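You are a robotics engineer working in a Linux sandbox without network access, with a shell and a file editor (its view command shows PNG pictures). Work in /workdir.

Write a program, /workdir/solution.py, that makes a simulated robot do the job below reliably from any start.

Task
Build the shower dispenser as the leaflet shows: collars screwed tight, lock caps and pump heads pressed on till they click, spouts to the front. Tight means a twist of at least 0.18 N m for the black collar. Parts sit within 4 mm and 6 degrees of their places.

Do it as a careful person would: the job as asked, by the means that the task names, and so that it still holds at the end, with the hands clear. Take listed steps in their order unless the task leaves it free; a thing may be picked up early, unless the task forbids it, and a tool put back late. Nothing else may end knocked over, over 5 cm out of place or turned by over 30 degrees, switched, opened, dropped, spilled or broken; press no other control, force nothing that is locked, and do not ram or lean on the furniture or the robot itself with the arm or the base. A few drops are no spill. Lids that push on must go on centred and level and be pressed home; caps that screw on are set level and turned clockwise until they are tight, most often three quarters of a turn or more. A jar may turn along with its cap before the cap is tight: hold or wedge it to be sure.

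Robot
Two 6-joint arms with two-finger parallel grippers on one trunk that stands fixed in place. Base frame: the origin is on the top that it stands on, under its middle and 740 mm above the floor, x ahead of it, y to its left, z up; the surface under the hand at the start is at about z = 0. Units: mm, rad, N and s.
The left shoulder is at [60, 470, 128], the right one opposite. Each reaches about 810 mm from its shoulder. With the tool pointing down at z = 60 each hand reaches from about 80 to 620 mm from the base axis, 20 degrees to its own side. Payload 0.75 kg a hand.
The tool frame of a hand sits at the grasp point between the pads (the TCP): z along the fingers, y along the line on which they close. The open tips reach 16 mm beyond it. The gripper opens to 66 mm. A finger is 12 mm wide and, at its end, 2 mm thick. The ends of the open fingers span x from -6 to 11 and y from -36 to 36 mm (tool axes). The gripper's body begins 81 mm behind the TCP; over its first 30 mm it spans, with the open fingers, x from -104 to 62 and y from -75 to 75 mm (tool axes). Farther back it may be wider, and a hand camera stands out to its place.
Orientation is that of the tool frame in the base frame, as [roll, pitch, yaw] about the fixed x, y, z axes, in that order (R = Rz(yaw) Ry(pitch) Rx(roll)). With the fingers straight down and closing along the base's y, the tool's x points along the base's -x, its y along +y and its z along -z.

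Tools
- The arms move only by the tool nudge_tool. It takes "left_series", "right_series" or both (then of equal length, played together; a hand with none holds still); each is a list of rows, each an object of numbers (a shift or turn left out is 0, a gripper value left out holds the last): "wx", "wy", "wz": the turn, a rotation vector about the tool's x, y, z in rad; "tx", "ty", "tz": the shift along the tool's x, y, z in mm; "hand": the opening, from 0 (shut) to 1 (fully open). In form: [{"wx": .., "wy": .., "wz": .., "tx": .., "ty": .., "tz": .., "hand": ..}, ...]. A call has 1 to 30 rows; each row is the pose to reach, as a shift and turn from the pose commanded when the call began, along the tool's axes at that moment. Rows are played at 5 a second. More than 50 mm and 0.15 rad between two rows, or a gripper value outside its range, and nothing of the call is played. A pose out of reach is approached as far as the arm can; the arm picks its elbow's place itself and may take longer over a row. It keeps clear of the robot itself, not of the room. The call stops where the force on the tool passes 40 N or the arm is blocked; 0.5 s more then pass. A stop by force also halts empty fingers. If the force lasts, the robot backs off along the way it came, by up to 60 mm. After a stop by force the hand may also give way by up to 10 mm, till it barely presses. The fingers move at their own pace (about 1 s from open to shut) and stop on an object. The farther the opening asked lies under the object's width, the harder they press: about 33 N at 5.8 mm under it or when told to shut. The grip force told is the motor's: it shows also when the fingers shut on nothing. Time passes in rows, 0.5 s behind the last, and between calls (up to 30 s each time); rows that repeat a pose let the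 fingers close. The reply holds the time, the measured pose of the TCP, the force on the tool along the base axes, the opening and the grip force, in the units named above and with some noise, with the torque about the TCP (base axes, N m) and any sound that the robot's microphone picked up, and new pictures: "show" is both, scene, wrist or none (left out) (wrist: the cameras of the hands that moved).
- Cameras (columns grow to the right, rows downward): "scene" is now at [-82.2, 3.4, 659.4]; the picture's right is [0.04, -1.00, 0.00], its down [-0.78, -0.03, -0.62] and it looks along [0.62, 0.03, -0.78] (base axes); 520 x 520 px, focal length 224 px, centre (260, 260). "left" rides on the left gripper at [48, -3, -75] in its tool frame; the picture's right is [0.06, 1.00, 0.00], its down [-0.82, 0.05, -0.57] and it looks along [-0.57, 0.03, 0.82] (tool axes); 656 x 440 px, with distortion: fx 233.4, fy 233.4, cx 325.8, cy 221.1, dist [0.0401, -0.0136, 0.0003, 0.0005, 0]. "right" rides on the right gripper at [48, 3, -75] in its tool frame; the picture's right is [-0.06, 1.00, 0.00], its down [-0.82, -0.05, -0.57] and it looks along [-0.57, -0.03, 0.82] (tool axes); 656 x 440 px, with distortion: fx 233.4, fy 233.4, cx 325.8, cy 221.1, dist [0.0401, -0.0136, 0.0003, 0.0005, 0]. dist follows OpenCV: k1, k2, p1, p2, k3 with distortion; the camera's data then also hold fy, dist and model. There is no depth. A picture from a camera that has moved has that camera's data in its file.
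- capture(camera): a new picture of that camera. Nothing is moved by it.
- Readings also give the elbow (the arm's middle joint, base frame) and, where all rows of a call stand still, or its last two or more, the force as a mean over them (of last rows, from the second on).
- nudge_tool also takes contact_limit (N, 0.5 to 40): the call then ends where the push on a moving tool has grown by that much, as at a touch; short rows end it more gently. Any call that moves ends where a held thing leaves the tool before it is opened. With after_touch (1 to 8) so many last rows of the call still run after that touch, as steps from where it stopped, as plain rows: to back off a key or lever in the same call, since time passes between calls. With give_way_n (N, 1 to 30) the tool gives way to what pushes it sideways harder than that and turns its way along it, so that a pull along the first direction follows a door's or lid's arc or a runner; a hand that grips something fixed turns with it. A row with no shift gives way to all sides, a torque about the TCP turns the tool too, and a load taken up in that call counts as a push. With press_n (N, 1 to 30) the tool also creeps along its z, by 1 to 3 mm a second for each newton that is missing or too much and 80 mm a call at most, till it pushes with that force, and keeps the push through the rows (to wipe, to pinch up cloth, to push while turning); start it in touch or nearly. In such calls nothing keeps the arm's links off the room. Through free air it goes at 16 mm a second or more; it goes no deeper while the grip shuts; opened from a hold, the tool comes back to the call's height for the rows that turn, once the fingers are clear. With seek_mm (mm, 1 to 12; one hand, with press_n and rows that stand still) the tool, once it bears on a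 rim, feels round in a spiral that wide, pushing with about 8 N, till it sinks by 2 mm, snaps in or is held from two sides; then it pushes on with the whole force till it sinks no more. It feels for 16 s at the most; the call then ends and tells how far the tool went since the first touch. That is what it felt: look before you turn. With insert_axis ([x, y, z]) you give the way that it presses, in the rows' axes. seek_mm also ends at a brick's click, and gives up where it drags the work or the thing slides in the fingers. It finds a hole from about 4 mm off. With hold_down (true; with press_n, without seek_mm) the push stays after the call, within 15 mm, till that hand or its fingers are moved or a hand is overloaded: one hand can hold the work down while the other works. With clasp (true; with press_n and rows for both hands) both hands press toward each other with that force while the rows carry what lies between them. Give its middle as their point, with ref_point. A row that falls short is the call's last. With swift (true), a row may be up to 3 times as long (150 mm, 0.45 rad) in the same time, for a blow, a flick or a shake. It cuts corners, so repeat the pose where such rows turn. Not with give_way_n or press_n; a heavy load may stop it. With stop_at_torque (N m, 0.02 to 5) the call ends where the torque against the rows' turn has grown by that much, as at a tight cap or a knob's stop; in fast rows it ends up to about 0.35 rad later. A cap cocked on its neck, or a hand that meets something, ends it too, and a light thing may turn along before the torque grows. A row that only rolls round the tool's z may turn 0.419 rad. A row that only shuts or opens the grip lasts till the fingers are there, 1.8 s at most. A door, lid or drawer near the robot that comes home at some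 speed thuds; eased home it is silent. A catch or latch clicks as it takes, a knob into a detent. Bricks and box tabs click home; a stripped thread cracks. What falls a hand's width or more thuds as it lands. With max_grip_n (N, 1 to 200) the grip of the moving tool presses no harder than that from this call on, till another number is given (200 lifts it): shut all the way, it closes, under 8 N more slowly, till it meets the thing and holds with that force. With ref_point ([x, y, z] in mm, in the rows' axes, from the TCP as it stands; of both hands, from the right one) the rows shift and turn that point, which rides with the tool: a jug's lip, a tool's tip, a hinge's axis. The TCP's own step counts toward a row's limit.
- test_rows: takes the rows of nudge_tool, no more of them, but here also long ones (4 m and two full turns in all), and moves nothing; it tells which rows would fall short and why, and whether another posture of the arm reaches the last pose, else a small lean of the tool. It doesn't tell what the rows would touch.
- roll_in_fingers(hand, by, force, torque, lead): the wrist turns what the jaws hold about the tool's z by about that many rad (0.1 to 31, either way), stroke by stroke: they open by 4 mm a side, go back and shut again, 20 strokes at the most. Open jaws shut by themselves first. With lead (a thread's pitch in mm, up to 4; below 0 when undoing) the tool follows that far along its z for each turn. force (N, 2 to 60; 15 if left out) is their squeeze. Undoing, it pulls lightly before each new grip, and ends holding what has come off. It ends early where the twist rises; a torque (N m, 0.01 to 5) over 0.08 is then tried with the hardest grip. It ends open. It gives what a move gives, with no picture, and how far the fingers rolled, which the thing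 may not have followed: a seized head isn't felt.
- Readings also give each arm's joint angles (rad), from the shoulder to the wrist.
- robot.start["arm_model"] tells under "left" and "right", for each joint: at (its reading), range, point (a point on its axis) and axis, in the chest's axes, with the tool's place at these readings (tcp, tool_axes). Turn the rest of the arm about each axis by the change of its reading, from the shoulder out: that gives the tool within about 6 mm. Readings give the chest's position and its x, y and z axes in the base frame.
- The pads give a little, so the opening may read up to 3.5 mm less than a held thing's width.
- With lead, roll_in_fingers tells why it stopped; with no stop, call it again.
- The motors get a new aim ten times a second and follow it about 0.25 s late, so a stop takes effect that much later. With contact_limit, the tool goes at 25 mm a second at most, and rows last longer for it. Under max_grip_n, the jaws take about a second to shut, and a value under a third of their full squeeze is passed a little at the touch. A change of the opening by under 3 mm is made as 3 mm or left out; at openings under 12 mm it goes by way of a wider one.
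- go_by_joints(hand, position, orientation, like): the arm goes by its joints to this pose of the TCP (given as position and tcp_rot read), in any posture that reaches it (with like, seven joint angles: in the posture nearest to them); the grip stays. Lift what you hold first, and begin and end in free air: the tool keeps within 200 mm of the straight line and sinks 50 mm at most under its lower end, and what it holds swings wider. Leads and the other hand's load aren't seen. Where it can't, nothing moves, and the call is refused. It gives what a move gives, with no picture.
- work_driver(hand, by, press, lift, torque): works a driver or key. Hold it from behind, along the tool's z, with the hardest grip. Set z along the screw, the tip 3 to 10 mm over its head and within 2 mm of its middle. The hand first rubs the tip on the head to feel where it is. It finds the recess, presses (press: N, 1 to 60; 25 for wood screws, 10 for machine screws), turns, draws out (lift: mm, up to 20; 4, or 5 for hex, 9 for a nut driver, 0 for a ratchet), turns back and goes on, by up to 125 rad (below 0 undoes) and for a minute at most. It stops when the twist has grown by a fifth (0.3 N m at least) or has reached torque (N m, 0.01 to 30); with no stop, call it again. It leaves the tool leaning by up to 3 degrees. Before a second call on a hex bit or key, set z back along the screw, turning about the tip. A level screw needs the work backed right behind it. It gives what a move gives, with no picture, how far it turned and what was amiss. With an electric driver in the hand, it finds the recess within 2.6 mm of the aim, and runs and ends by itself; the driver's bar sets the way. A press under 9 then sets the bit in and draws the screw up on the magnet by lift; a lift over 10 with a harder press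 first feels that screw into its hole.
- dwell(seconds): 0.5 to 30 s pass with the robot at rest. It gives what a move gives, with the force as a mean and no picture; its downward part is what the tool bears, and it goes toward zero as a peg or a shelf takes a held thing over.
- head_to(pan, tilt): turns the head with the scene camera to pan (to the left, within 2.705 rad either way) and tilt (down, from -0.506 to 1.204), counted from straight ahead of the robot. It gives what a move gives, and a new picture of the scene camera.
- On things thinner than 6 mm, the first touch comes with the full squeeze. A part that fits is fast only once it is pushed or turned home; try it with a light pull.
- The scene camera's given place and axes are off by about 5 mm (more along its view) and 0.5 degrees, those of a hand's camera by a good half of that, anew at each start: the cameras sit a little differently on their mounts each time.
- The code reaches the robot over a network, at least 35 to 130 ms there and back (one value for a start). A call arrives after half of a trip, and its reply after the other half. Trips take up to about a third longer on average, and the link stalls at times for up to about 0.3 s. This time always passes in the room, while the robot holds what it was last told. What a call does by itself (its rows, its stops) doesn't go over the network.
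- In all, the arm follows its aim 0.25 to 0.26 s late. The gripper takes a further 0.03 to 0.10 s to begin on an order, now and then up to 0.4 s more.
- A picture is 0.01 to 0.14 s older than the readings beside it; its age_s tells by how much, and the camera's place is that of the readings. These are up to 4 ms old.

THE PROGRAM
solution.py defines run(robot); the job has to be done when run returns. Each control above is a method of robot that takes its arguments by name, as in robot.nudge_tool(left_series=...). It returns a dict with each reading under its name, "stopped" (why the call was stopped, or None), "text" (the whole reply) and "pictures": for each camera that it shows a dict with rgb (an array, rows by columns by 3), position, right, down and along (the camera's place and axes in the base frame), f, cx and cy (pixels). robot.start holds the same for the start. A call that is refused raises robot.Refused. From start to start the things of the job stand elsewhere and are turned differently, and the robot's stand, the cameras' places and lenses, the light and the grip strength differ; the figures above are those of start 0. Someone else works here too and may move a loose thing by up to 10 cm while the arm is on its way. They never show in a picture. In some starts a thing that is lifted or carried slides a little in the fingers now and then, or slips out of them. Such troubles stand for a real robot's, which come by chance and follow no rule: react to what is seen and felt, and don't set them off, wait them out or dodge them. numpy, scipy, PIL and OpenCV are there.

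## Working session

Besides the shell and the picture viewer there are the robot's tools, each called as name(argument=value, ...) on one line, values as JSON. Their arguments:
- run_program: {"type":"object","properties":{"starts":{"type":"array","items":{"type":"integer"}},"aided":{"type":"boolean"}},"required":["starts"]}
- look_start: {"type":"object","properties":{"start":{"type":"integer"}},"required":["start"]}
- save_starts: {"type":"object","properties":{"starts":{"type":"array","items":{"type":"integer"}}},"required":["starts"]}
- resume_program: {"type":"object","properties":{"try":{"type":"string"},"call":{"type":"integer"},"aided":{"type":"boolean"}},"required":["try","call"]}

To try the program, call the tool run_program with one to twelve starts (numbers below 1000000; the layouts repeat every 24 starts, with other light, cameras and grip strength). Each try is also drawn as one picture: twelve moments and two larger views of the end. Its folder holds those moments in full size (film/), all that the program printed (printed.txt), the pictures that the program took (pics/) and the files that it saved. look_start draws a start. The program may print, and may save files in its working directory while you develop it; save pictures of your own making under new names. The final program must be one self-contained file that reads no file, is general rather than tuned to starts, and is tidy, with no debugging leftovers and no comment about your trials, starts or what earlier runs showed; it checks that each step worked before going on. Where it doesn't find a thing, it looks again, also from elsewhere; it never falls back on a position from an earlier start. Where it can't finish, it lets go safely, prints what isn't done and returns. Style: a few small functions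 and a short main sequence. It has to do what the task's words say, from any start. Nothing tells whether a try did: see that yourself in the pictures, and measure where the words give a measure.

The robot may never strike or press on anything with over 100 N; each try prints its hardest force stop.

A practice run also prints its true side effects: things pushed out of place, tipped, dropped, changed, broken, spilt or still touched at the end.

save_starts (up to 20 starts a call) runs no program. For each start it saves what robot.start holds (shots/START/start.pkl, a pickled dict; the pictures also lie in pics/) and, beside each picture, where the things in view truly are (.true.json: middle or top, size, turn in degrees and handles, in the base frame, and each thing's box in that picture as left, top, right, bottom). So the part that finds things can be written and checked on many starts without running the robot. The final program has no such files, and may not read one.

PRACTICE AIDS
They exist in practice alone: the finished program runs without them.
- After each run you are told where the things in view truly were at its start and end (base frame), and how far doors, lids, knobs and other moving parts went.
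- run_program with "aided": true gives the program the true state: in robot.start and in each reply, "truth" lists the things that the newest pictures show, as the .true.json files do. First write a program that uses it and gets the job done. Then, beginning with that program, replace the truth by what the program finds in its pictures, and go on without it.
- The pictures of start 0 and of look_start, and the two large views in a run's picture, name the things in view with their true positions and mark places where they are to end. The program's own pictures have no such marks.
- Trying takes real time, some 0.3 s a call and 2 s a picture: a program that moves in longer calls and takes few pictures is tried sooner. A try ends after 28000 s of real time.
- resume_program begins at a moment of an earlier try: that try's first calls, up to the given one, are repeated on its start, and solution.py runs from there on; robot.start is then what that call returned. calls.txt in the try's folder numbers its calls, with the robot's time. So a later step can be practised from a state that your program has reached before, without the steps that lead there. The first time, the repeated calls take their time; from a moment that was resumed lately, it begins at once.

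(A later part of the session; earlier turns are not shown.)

run_program(starts=[1,3,5,8,11,14], aided=true)

```text
start 1: the program ran to its end; ended at 1878 s after 1129 calls; force stops 3, the hardest at 43 N; side effects: none; picture: runs/014_start1/film.png
truly, at the start (base frame, mm): green dispenser bottle middle [566.0, 410.0, 53.0], turned 161.0 degrees; green name plate middle [319.0, 288.0, 22.0], turned -90.0 degrees; dip tube pump middle [434.0, -194.0, 71.0], turned -90.0 degrees; orange dispenser bottle middle [472.0, 196.0, 53.0], turned -82.0 degrees; orange name plate middle [319.0, 412.0, 22.0], turned -90.0 degrees; dip tube pump middle [434.0, -250.0, 71.0], turned -90.0 degrees; purple dispenser bottle middle [399.0, 421.0, 53.0], turned 151.0 degrees; purple name plate middle [319.0, 350.0, 22.0], turned -90.0 degrees; dip tube pump middle [434.0, -306.0, 71.0], turned -90.0 degrees; lock bar middle [239.0, 340.0, 16.0], turned -90.0 degrees; black collar middle [202.0, -137.0, 9.0], turned -31.0 degrees; pump head middle [132.0, -52.0, 11.0], turned -79.0 degrees; black collar middle [374.0, -234.0, 9.0], turned 18.0 degrees; pump head middle [218.0, -217.0, 11.0], turned -115.0 degrees; black collar middle [340.0, -336.0, 9.0], turned -160.0 degrees; pump head middle [160.0, -285.0, 11.0], turned 71.0 degrees
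truly, at the end (base frame, mm): green dispenser bottle middle [333.0, 131.0, 59.0], turned 90.0 degrees; green name plate middle [299.0, 131.0, 24.0], turned -90.0 degrees; dip tube pump middle [333.0, 131.0, 82.0], turned -46.0 degrees; orange dispenser bottle middle [333.0, 49.0, 59.0], turned -90.0 degrees; orange name plate middle [261.0, 49.0, 4.0], turned -90.0 degrees; purple dispenser bottle middle [334.0, -30.0, 59.0], turned 90.0 degrees; purple name plate middle [299.0, -29.0, 24.0], turned -90.0 degrees; lock bar middle [333.0, 50.0, 91.0], turned -90.0 degrees; black collar middle [333.0, 131.0, 109.0], turned -15.0 degrees; pump head middle [322.0, 130.0, 146.0], turned -85.0 degrees; black collar middle [333.0, 49.0, 109.0], turned 48.0 degrees; pump head middle [322.0, 49.0, 147.0], turned -86.0 degrees; black collar middle [334.0, -30.0, 109.0], turned -128.0 degrees; pump head middle [564.0, -64.0, 11.0], turned -16.0 degrees; red lock cap middle [334.0, 178.0, 104.0], turned -23.0 degrees; red lock cap middle [334.0, -78.0, 104.0], turned -130.0 degrees

start 3: the program ran to its end; ended at 1129 s after 618 calls; force stops 2, the hardest at 44 N; side effects: none; picture: runs/014_start3/film.png
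truly, at the start (base frame, mm): green dispenser bottle middle [417.0, 379.0, 53.0], turned 19.0 degrees; green name plate middle [319.0, 288.0, 22.0], turned -90.0 degrees; dip tube pump middle [434.0, -194.0, 71.0], turned -90.0 degrees; orange dispenser bottle middle [443.0, 115.0, 53.0], turned -132.0 degrees; orange name plate middle [319.0, 412.0, 22.0], turned -90.0 degrees; dip tube pump middle [434.0, -250.0, 71.0], turned -90.0 degrees; purple dispenser bottle middle [397.0, 485.0, 53.0], turned 142.0 degrees; purple name plate middle [319.0, 350.0, 22.0], turned -90.0 degrees; dip tube pump middle [434.0, -306.0, 71.0], turned -90.0 degrees; lock bar middle [239.0, 340.0, 16.0], turned -90.0 degrees; black collar middle [486.0, -153.0, 9.0], turned 4.0 degrees; pump head middle [151.0, -83.0, 11.0], turned -85.0 degrees; black collar middle [324.0, -189.0, 9.0], turned -96.0 degrees; pump head middle [213.0, -199.0, 11.0], turned -127.0 degrees; black collar middle [340.0, -308.0, 9.0], turned -119.0 degrees; pump head middle [148.0, -314.0, 11.0], turned -78.0 degrees
truly, at the end (base frame, mm): green dispenser bottle middle [334.0, 130.0, 59.0], turned -2.0 degrees; green name plate middle [299.0, 131.0, 24.0], turned -90.0 degrees; dip tube pump middle [334.0, 130.0, 82.0], turned -70.0 degrees; orange dispenser bottle middle [334.0, 50.0, 59.0], turned -180.0 degrees; orange name plate middle [300.0, 49.0, 24.0], turned -90.0 degrees; dip tube pump middle [334.0, 50.0, 83.0], turned -63.0 degrees; purple dispenser bottle middle [333.0, -30.0, 59.0], turned 90.0 degrees; purple name plate middle [299.0, -30.0, 24.0], turned -90.0 degrees; dip tube pump middle [332.0, -31.0, 83.0], turned -63.0 degrees; lock bar middle [334.0, 50.0, 91.0], turned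 -90.0 degrees; black collar middle [486.0, -153.0, 9.0], turned 4.0 degrees; pump head middle [151.0, -83.0, 11.0], turned -85.0 degrees; black collar middle [334.0, 130.0, 109.0], turned -130.0 degrees; pump head middle [213.0, -199.0, 11.0], turned -127.0 degrees; black collar middle [340.0, -308.0, 9.0], turned -119.0 degrees; pump head middle [148.0, -314.0, 11.0], turned -78.0 degrees
GIVEUP no hand can get at the collar
^^^^^^^^^^^^^^^^^^^^^^^^^^^^^^^^^^^^
  File "solution.py", line 1223, in install
    try: return _inst(bench, kind, host, offset)
                ~~~~~^^^^^^^^^^^^^^^^^^^^^^^^^^^
  File "solution.py", line 1124, in install
    raise Trouble(trouble)
<run_path>.Trouble: no hand can get at the collar

start 5: the program ran to its end; ended at 1899 s after 1132 calls; force stops 2, the hardest at 40 N; side effects: none; picture: runs/014_start5/film.png
truly, at the start (base frame, mm): green dispenser bottle middle [89.0, -63.0, 53.0], turned -141.0 degrees; green name plate middle [219.0, 188.0, 22.0], turned -90.0 degrees; dip tube pump middle [334.0, -294.0, 71.0], turned -90.0 degrees; orange dispenser bottle middle [292.0, 399.0, 53.0], turned 157.0 degrees; orange name plate middle [219.0, 312.0, 22.0], turned -90.0 degrees; dip tube pump middle [334.0, -350.0, 71.0], turned -90.0 degrees; purple dispenser bottle middle [292.0, 229.0, 53.0], turned -68.0 degrees; purple name plate middle [219.0, 250.0, 22.0], turned -90.0 degrees; dip tube pump middle [334.0, -406.0, 71.0], turned -90.0 degrees; lock bar middle [139.0, 240.0, 16.0], turned -90.0 degrees; black collar middle [261.0, -253.0, 9.0], turned -88.0 degrees; pump head middle [188.0, -294.0, 11.0], turned -51.0 degrees; black collar middle [271.0, -310.0, 9.0], turned -100.0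 degrees; pump head middle [37.0, -273.0, 11.0], turned -103.0 degrees; black collar middle [269.0, -414.0, 9.0], turned -106.0 degrees; pump head middle [193.0, -429.0, 11.0], turned -94.0 degrees
truly, at the end (base frame, mm): green dispenser bottle middle [234.0, 30.0, 59.0], turned -179.0 degrees; green name plate middle [199.0, 31.0, 24.0], turned -91.0 degrees; dip tube pump middle [234.0, 30.0, 82.0], turned -47.0 degrees; orange dispenser bottle middle [234.0, -50.0, 59.0], turned 88.0 degrees; orange name plate middle [199.0, -50.0, 24.0], turned -90.0 degrees; dip tube pump middle [234.0, -50.0, 82.0], turned -54.0 degrees; purple dispenser bottle middle [235.0, -129.0, 59.0], turned -90.0 degrees; purple name plate middle [219.0, 241.0, 22.0], turned -89.0 degrees; dip tube pump middle [235.0, -128.0, 83.0], turned -33.0 degrees; lock bar middle [234.0, -50.0, 91.0], turned -90.0 degrees; black collar middle [234.0, 30.0, 109.0], turned -52.0 degrees; pump head middle [188.0, -294.0, 11.0], turned -51.0 degrees; black collar middle [234.0, -50.0, 109.0], turned -61.0 degrees; pump head middle [37.0, -273.0, 11.0], turned -103.0 degrees; black collar middle [262.0, -416.0, 9.0], turned -106.0 degrees; pump head middle [193.0, -429.0, 11.0], turned -94.0 degrees
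GIVEUP the left arm was stopped: None
GIVEUP the collar does not go into its place
^^^^^^^^^^^^^^^^^^^^^^^^^^^^
  File "solution.py", line 1223, in install
    try: return _inst(bench, kind, host, offset)
                ~~~~~^^^^^^^^^^^^^^^^^^^^^^^^^^^
  File "solution.py", line 1124, in install
    raise Trouble(trouble)
<run_path>.Trouble: the collar does not go into its place

start 8: the program ran to its end; ended at 976 s after 537 calls; force stops 2, the hardest at 45 N; side effects: none; picture: runs/014_start8/film.png
truly, at the start (base frame, mm): green dispenser bottle middle [474.0, 285.0, 53.0], turned 26.0 degrees; green name plate middle [319.0, 288.0, 22.0], turned -90.0 degrees; dip tube pump middle [434.0, -194.0, 71.0], turned -90.0 degrees; orange dispenser bottle middle [438.0, 200.0, 53.0], turned 131.0 degrees; orange name plate middle [319.0, 412.0, 22.0], turned -90.0 degrees; dip tube pump middle [434.0, -250.0, 71.0], turned -90.0 degrees; purple dispenser bottle middle [526.0, 480.0, 53.0], turned -22.0 degrees; purple name plate middle [319.0, 350.0, 22.0], turned -90.0 degrees; dip tube pump middle [434.0, -306.0, 71.0], turned -90.0 degrees; lock bar middle [236.0, 340.0, 16.0], turned -91.0 degrees; black collar middle [367.0, -142.0, 9.0], turned -38.0 degrees; pump head middle [153.0, -83.0, 11.0], turned -128.0 degrees; black collar middle [344.0, -201.0, 9.0], turned -111.0 degrees; pump head middle [171.0, -179.0, 11.0], turned -108.0 degrees; black collar middle [346.0, -369.0, 9.0], turned -122.0 degrees; pump head middle [200.0, -239.0, 11.0], turned 125.0 degrees
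truly, at the end (base frame, mm): green dispenser bottle middle [334.0, 130.0, 59.0], turned 0.0 degrees; green name plate middle [299.0, 130.0, 24.0], turned -91.0 degrees; dip tube pump middle [334.0, 129.0, 83.0], turned -60.0 degrees; orange dispenser bottle middle [334.0, 50.0, 59.0], turned 90.0 degrees; orange name plate middle [300.0, 50.0, 24.0], turned -89.0 degrees; dip tube pump middle [333.0, 49.0, 83.0], turned -60.0 degrees; purple dispenser bottle middle [334.0, -30.0, 59.0], turned -89.0 degrees; purple name plate middle [299.0, -30.0, 24.0], turned -90.0 degrees; dip tube pump middle [434.0, -306.0, 71.0], turned -94.0 degrees; lock bar middle [335.0, 50.0, 91.0], turned -90.0 degrees; black collar middle [367.0, -142.0, 9.0], turned -38.0 degrees; pump head middle [153.0, -83.0, 11.0], turned -128.0 degrees; black collar middle [344.0, -201.0, 9.0], turned -111.0 degrees; pump head middle [171.0, -179.0, 11.0], turned -108.0 degrees; black collar middle [346.0, -369.0, 9.0], turned -122.0 degrees; pump head middle [200.0, -239.0, 11.0], turned 125.0 degrees
GIVEUP the fingers did not close on the pump
^^^^^^^^^^^^^^^^^^^^^^^^^^^^
  File "solution.py", line 1223, in install
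    try: return _inst(bench, kind, host, offset)
                ~~~~~^^^^^^^^^^^^^^^^^^^^^^^^^^^
  File "solution.py", line 1124, in install
    raise Trouble(trouble)
<run_path>.Trouble: the fingers did not close on the pump

start 11: the program ran to its end; ended at 2243 s after 1349 calls; force stops 2, the hardest at 41 N; side effects: none; picture: runs/014_start11/film.png
truly, at the start (base frame, mm): green dispenser bottle middle [507.0, 218.0, 53.0], turned 86.0 degrees; green name plate middle [319.0, 288.0, 22.0], turned -90.0 degrees; dip tube pump middle [434.0, -194.0, 71.0], turned -90.0 degrees; orange dispenser bottle middle [497.0, 449.0, 53.0], turned 138.0 degrees; orange name plate middle [319.0, 412.0, 22.0], turned -90.0 degrees; dip tube pump middle [434.0, -250.0, 71.0], turned -90.0 degrees; purple dispenser bottle middle [447.0, 319.0, 53.0], turned -38.0 degrees; purple name plate middle [319.0, 350.0, 22.0], turned -90.0 degrees; dip tube pump middle [434.0, -306.0, 71.0], turned -90.0 degrees; lock bar middle [239.0, 340.0, 16.0], turned -90.0 degrees; black collar middle [371.0, -159.0, 9.0], turned -80.0 degrees; pump head middle [231.0, -199.0, 11.0], turned -35.0 degrees; black collar middle [341.0, -221.0, 9.0], turned -90.0 degrees; pump head middle [331.0, -284.0, 11.0], turned 165.0 degrees; black collar middle [374.0, -350.0, 9.0], turned -66.0 degrees; pump head middle [149.0, -301.0, 11.0], turned -58.0 degrees
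truly, at the end (base frame, mm): green dispenser bottle middle [334.0, 131.0, 59.0], turned 90.0 degrees; green name plate middle [300.0, 131.0, 24.0], turned -90.0 degrees; dip tube pump middle [335.0, 131.0, 82.0], turned -45.0 degrees; orange dispenser bottle middle [333.0, 51.0, 59.0], turned 90.0 degrees; orange name plate middle [300.0, 50.0, 24.0], turned -89.0 degrees; dip tube pump middle [334.0, 50.0, 82.0], turned -62.0 degrees; purple dispenser bottle middle [334.0, -31.0, 59.0], turned -90.0 degrees; purple name plate middle [299.0, -30.0, 24.0], turned -89.0 degrees; lock bar middle [333.0, 50.0, 91.0], turned -90.0 degrees; black collar middle [334.0, 131.0, 109.0], turned -58.0 degrees; pump head middle [56.0, 263.0, 8.0], turned -39.0 degrees; black collar middle [333.0, 51.0, 109.0], turned -89.0 degrees; pump head middle [122.0, 20.0, 11.0], turned 2.0 degrees; black collar middle [334.0, -31.0, 109.0], turned -33.0 degrees; pump head middle [323.0, -30.0, 146.0], turned -94.0 degrees; red lock cap middle [334.0, 178.0, 104.0], turned 25.0 degrees

start 14: the program ran to its end; ended at 190 s after 65 calls; force stops 0; side effects: none; picture: runs/014_start14/film.png
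truly, at the start (base frame, mm): green dispenser bottle middle [415.0, 217.0, 53.0], turned 91.0 degrees; green name plate middle [319.0, 88.0, 22.0], turned -90.0 degrees; dip tube pump middle [434.0, -394.0, 71.0], turned -90.0 degrees; orange dispenser bottle middle [545.0, 219.0, 53.0], turned -134.0 degrees; orange name plate middle [319.0, 212.0, 22.0], turned -90.0 degrees; dip tube pump middle [434.0, -450.0, 71.0], turned -90.0 degrees; purple dispenser bottle middle [491.0, -7.0, 53.0], turned -2.0 degrees; purple name plate middle [319.0, 150.0, 22.0], turned -90.0 degrees; dip tube pump middle [434.0, -506.0, 71.0], turned -90.0 degrees; lock bar middle [239.0, 140.0, 16.0], turned -90.0 degrees; black collar middle [344.0, -347.0, 9.0], turned 49.0 degrees; pump head middle [261.0, -349.0, 11.0], turned 106.0 degrees; black collar middle [330.0, -439.0, 9.0], turned -78.0 degrees; pump head middle [163.0, -384.0, 11.0], turned 20.0 degrees; black collar middle [334.0, -557.0, 9.0], turned -67.0 degrees; pump head middle [249.0, -417.0, 11.0], turned -98.0 degrees
truly, at the end (base frame, mm): green dispenser bottle middle [415.0, 217.0, 53.0], turned 91.0 degrees; green name plate middle [319.0, 88.0, 22.0], turned -90.0 degrees; dip tube pump middle [434.0, -394.0, 71.0], turned -90.0 degrees; orange dispenser bottle middle [545.0, 219.0, 53.0], turned -134.0 degrees; orange name plate middle [319.0, 212.0, 22.0], turned -90.0 degrees; dip tube pump middle [434.0, -450.0, 71.0], turned -90.0 degrees; purple dispenser bottle middle [334.0, -230.0, 59.0], turned 0.0 degrees; purple name plate middle [319.0, 150.0, 22.0], turned -90.0 degrees; dip tube pump middle [434.0, -506.0, 71.0], turned -90.0 degrees; lock bar middle [239.0, 140.0, 16.0], turned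 -90.0 degrees; black collar middle [344.0, -347.0, 9.0], turned 49.0 degrees; pump head middle [261.0, -349.0, 11.0], turned 106.0 degrees; black collar middle [330.0, -439.0, 9.0], turned -78.0 degrees; pump head middle [163.0, -384.0, 11.0], turned 20.0 degrees; black collar middle [334.0, -557.0, 9.0], turned -67.0 degrees; pump head middle [249.0, -417.0, 11.0], turned -98.0 degrees
    slices_having_nans = np.isnan(arr[-1, ...])
                                  ~~~^^^^^^^^^
IndexError: index -1 is out of bounds for axis 0 with size 0
```

```bash
cd /workdir; ls; wc -l src/*.py; ls runs | tail -20
```

```text
baseV.pkl
baseV2.pkl
baseV3.pkl
bm.py
body.py
build.py
calG.pkl
cam.py
crop.py
dims.py
dv.py
ev.py
fingG.pkl
fingV.pkl
kin.py
lib0.py
mock.py
mont.py
pics
runs
shots
show.py
solution.py
src
start0
t1.py
t10.py
t11.py
t12.py
t13.py
t14.py
t15.py
t16.py
t17.py
t18.py
t19.py
t2.py
t20.py
t21.py
t22.py
t23.py
t24.py
t25.py
t26.py
t27.py
t28.py
t29.py
t3.py
t30.py
t31.py
t32.py
t33.py
t34.py
t35.py
t4.py
t5.py
t6.py
t7.py
t8.py
t9.py
tab.py
v
x1.py
x2.py
z.py
  127 src/a_geom.py
  138 src/b_vision.py
  241 src/c_arm.py
   88 src/d_parts.py
   86 src/e_find.py
   88 src/f_plan.py
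  123 src/g_bench.py
  257 src/h_job.py
   84 src/z_hooks.py
 1232 total
005_start6
006_start0
006_start18
006_start6
008_start22
008_start4
009_start1
010_start1
010_start6
011_start1
011_start3
011_start6
012_start6
013_start6
014_start1
014_start11
014_start14
014_start3
014_start5
014_start8
```

```bash
cd /workdir; cat src/h_job.py
```

```text
# ---------------------------------------------------------------- handling parts

ATTEMPTS = 7
NUDGES = ((0, 0), (0, 0), (0, 1), (0, -1), (1, 0), (-1, 0))
PITCH = 3.0
TIGHT = 300.0       # N mm at the roll joint, whose friction takes up to 80 of them


def take(bench, part, goal):
    """Looks at a part till its pose is sure, grips it in a way that suits the goal, and lifts it."""
    kind = part.kind
    for _ in range(5):
        plan = (best_plan(bench.arms, kind, part.pose, goal, bench.solids(part))
                or best_plan(bench.arms, kind, part.pose, goal, bench.solids(part, sure=True)))
        if plan is None:
            return None
        arm, before = plan.arm, part.pose
        bench.park(but=arm)
        bench.travel(arm, raised(part.pose @ plan.grip, HOVER))
        bench.locate(arm.look(), part)
        change, tool = gap(before, part.pose), part.pose @ plan.grip
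        if norm(change[:3]) < 8 and norm(change[3:]) < 0.15 and crowding(arm, tool, kind.opening, bench.solids(part, sure=True)) < np.inf:
            break
    else:
        raise Trouble(f"the {kind.name} does not keep still")
    reach_for(arm, kind, tool)
    arm.grip(0)
    if not kind.width - 4.5 < arm.width < kind.width + 2:
        raise Trouble(f"the fingers did not close on the {kind.name}")
    if kind.stand and part.pose[2, 3] > kind.rest / 2:
        bench.stands[kind] = placed(kind.stand, part.pose)
    part.source = part.pose
    arm.load, arm.held = part, inv(arm.pose) @ part.pose
    arm.held[1, 3] -= apply(arm.held, kind.tips)[1]
    arm.go(arm.plumb(arm.pose, kind.lift))
    return plan


def reach_for(arm, kind, tool):
    """From above a part, lowers the opened fingers around it."""
    above = raised(tool, kind.top - kind.tips[2] + 3)
    arm.grip(kind.opening)
    arm.go(arm.path(arm.pose, above, 10))
    arm.settle(above, (0, 0, 10), within=0.7, turn=0.02)
    arm.go(arm.plumb(above, tool[2, 3] - above[2, 3], 5))
    arm.settle(tool, (0, 0, 10), within=0.5, turn=0.02, tries=2)


def let_go(arm, kind):
    """Eases off, opens the fingers and rises clear."""
    arm.load = None
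    arm.follow([arm.joints] * 2, free=False)
    arm.grip(kind.opening)
    arm.go(arm.plumb(arm.pose, HOVER))
    arm.regain()
    arm.grip(OPEN)


def in_hand(arm, view, hiders):
    """Updates the pose of the held part, which may have slid between the pads, from the hand's view."""
    part, across, axis = arm.load, arm.pose[:3, 1], arm.load.pose[:3, 2]
    pivot = frame(apply(arm.pose, (2, 0, 9)), Rotation.from_matrix(np.c_[np.cross(across, axis), across, axis]).as_rotvec())
    spin = 0.04 if part.kind.period and len(part.kind.headings) > 2 else 0.003
    for scale in (1, 2.5):
        fit = Fit(view, part.solids, pivot, np.array([1.2 * scale, 0.25, 1.2 * scale, 0.003, 0.025 * scale, spin * scale]), hiders)
        if fit.match > 0.5:
            part.pose = fit.move @ part.pose
            arm.held = inv(arm.pose) @ part.pose
            return


def line_up(bench, arm, host, offset, height):
    """Brings the held part to a height right over its place, going by the hand's view; gives the tool's pose at that place."""
    part = arm.load
    for _ in range(3):
        view = arm.look()
        in_hand(arm, view, [solid for thing in bench.built for solid in thing.solids])
        goal = bench.register(view) @ host.pose @ offset if host else offset
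        miss = gap(part.pose, raised(goal, height))
        arm.settle(raised(goal, height) @ inv(arm.held), arm.held[:3, 3], within=0.4, turn=0.008)
        if norm(miss[:2]) < 2.5 and norm(miss[3:]) < 0.04:
            break
    return goal @ inv(arm.held)


def lower(arm, tool, floor):
    """Sinks in short steps toward a height over the tool pose, and gives the height at which the tool stands then."""
    arm.follow(arm.dip(7, arm.held[:3, 3]), free=False)
    height = arm.pose[2, 3] - tool[2, 3]
    while height > floor + 1.5:
        aim = max(height - 6, floor)
        done = arm.follow([arm.joints_for(raised(tool, h)) for h in np.linspace(height, aim, 5)[1:]], 2 * (aim < 3), free=False)
        before, height = height, arm.pose[2, 3] - tool[2, 3]
        if not done or before - height < 1:
            break
    return height


def press(arm, tool):
    """Bears down harder and harder till the part clicks; gives the height left over the tool pose."""
    for push in (6, 12, 18, 24, 30, 35):
        here = raised(tool, arm.pose[2, 3] - tool[2, 3] - 1)
        if not arm.follow([arm.joints_for(here)] * 3, push, free=False) or "click" in arm.reply["text"]:
            break
    return arm.pose[2, 3] - tool[2, 3]


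def put(bench, arm, host, offset):
    """Sets the held part into its place at an offset from the host, or with no host onto the table, and lets go.

    Where it catches on a rim, it is lifted and tried again a little to the side.
    """
    part, kind = arm.load, arm.load.kind
    stages = kind.stages if host else ((0, kind.lift if offset[2, 3] > 3 else 8),)
    goal = host.pose @ offset if host else offset
    bench.travel(arm, raised(goal, stages[0][1]) @ inv(arm.held))
    for (x, height), (_, floor) in zip(stages, [*stages[1:], (0, -2)]):
        for dx, dy in NUDGES:
            tool = line_up(bench, arm, host, offset @ upright(x + dx, dy), height)
            left = lower(arm, tool, floor)
            if host and kind.snap:
                left = press(arm, tool)
            if left < max(floor, 0) + 3.5:
                break
            arm.follow(arm.plumb(arm.pose, height - left), free=False)
            arm.regain()
        else:
            arm.go(arm.plumb(arm.pose, stages[0][1] - height))
            raise Trouble(f"the {kind.name} does not go into its place")
    let_go(arm, kind)
    part.pose = goal


def inspect(bench, arm, part):
    """Updates the pose of a part on the dispenser from a look by the hand."""
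    view = arm.look()
    move = bench.register(view)
    view.pose, view.hiders = inv(move) @ view.pose, placed(view.hiders, inv(move))
    fit = Fit(view, part.solids, part.pose, (1, 1, 1.5, 0.01, 0.01, 0.04 if part.kind.period else 1e-4), bench.solids(part))
    part.pose = fit.move @ part.pose
    return move


def turn_down(arm, tool):
    """Turns the collar between the fingers clockwise, stroke by stroke, till it resists; gives the angle that it took."""
    turned = 0.0

    def roll_to(angle):
        joints = arm.joints_for(raised(tool, -0.7 - min(turned, 4 * np.pi) * PITCH / (2 * np.pi)))
        rolls = np.linspace(arm.joints[5], angle, 2 + int(abs(angle - arm.joints[5]) / 0.11))[1:]
        if not arm.follow([np.r_[joints[:5], roll] for roll in rolls], free=False):
            raise Trouble(f"the {arm.side} hand was stopped while turning a collar")
        return STIFFNESS[5] * (arm.aim[5] - arm.joints[5])

    for _ in range(6):
        arm.grip(COLLAR.opening)
        roll_to(-2.3)
        arm.grip(0)
        torque = 0.0
        while arm.joints[5] < 2.3 and arm.width > COLLAR.width - 2.5:
            before = arm.joints[5]
            torque = roll_to(before + (0.22 if torque < 0.6 * TIGHT else 0.1))
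            turned += arm.joints[5] - before
            if torque > TIGHT:
                return turned
    raise Trouble("a collar does not get tight")


def screw(bench, collar):
    """Screws a collar that sits on its neck tight."""
    plan = best_plan(bench.arms, replace(COLLAR, tilts=(0,), stages=((0, 18),)), collar.pose, collar.pose, bench.solids(collar))
    if plan is None:
        raise Trouble("no hand can turn a collar")
    arm = plan.arm
    bench.park(but=arm)
    bench.travel(arm, raised(collar.pose @ plan.grip, HOVER + 15))
    tool = inspect(bench, arm, collar) @ upright(*collar.pose[:3, 3], yaw_of(collar.pose)) @ plan.grip
    reach_for(arm, COLLAR, tool)
    turn_down(arm, tool)
    let_go(arm, COLLAR)
    collar.pose = raised(collar.pose, -2 * PITCH)
    inspect(bench, arm, collar)


def recover(bench, part):
    """After a mishap, sets down what a hand still holds, and brings the hands clear."""
    for arm in bench.arms:
        if arm.load and arm.width > part.kind.width - 6:
            put(bench, arm, None, part.source)
        elif arm.load:
            arm.load = None
            fell_back = norm(gap(part.source, part.pose)[:2]) < 10
            part.pose = part.source if fell_back else upright(*part.pose[:2, 3], 0, yaw_of(part.pose))
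        if arm.width < OPEN - 3:
            let_go(arm, part.kind)
        arm.regain()


def move_part(bench, part, host, offset):
    """Takes a part to its place, or else to a spot on the table from which the next grip can; tells which it was."""
    plan = take(bench, part, host.pose @ offset)
    if plan:
        put(bench, plan.arm, host, offset @ plan.spin)
        inspect(bench, plan.arm, part)
        return True
    for x, y in bench.free_spots():
        plan = take(bench, part, upright(x, y))
        if plan:
            put(bench, plan.arm, None, upright(x, y) @ plan.spin)
            return False
    raise Trouble(f"no hand can get at the {part.kind.name}")


def install(bench, kind, host, offset):
    """Puts a part of the kind in its place at an offset from the host, trying anew after a mishap."""
    goal, trouble = host.pose @ offset, f"the {kind.name} is not found"
    for _ in range(ATTEMPTS):
        parts = [thing for thing in bench.loose if thing.kind is kind]
        if not parts:
            bench.survey()
            continue
        part = min(parts, key=lambda thing: norm(gap(thing.pose, goal)[:2]))
        try:
            if move_part(bench, part, host, offset):
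                bench.loose.remove(part)
                bench.built.append(part)
                return part
        except Trouble as mishap:
            trouble = mishap
            recover(bench, part)
    raise Trouble(trouble)


def build(bench):
    bench.survey()
    for arm in reversed(bench.arms):
        bench.calibrate(arm)
    base = bench.built[0]
    bottles = [install(bench, BOTTLES[colour], base, upright(0, y, 6)) for colour, y in reversed(POCKETS.items())]
    for colour, y in POCKETS.items():
        install(bench, PLATES[colour], base, upright(-34.4, y, 6))
    install(bench, BAR, base, upright(0, 0, 87.7))
    for y in POSTS:
        install(bench, CAP, base, upright(0, y, 95.7))
    pumps = [install(bench, PUMP, bottle, upright(0, 0, 106)) for bottle in reversed(bottles)]
    for pump in pumps:
        screw(bench, install(bench, COLLAR, pump, upright(0, 0, -6)))
    for pump in pumps:
        install(bench, HEAD, pump, upright(0, 0, 24, yaw_of(base.pose) - yaw_of(pump.pose)))


def run(robot):
    bench = Bench(robot)
    build(bench)
    bench.park()
```

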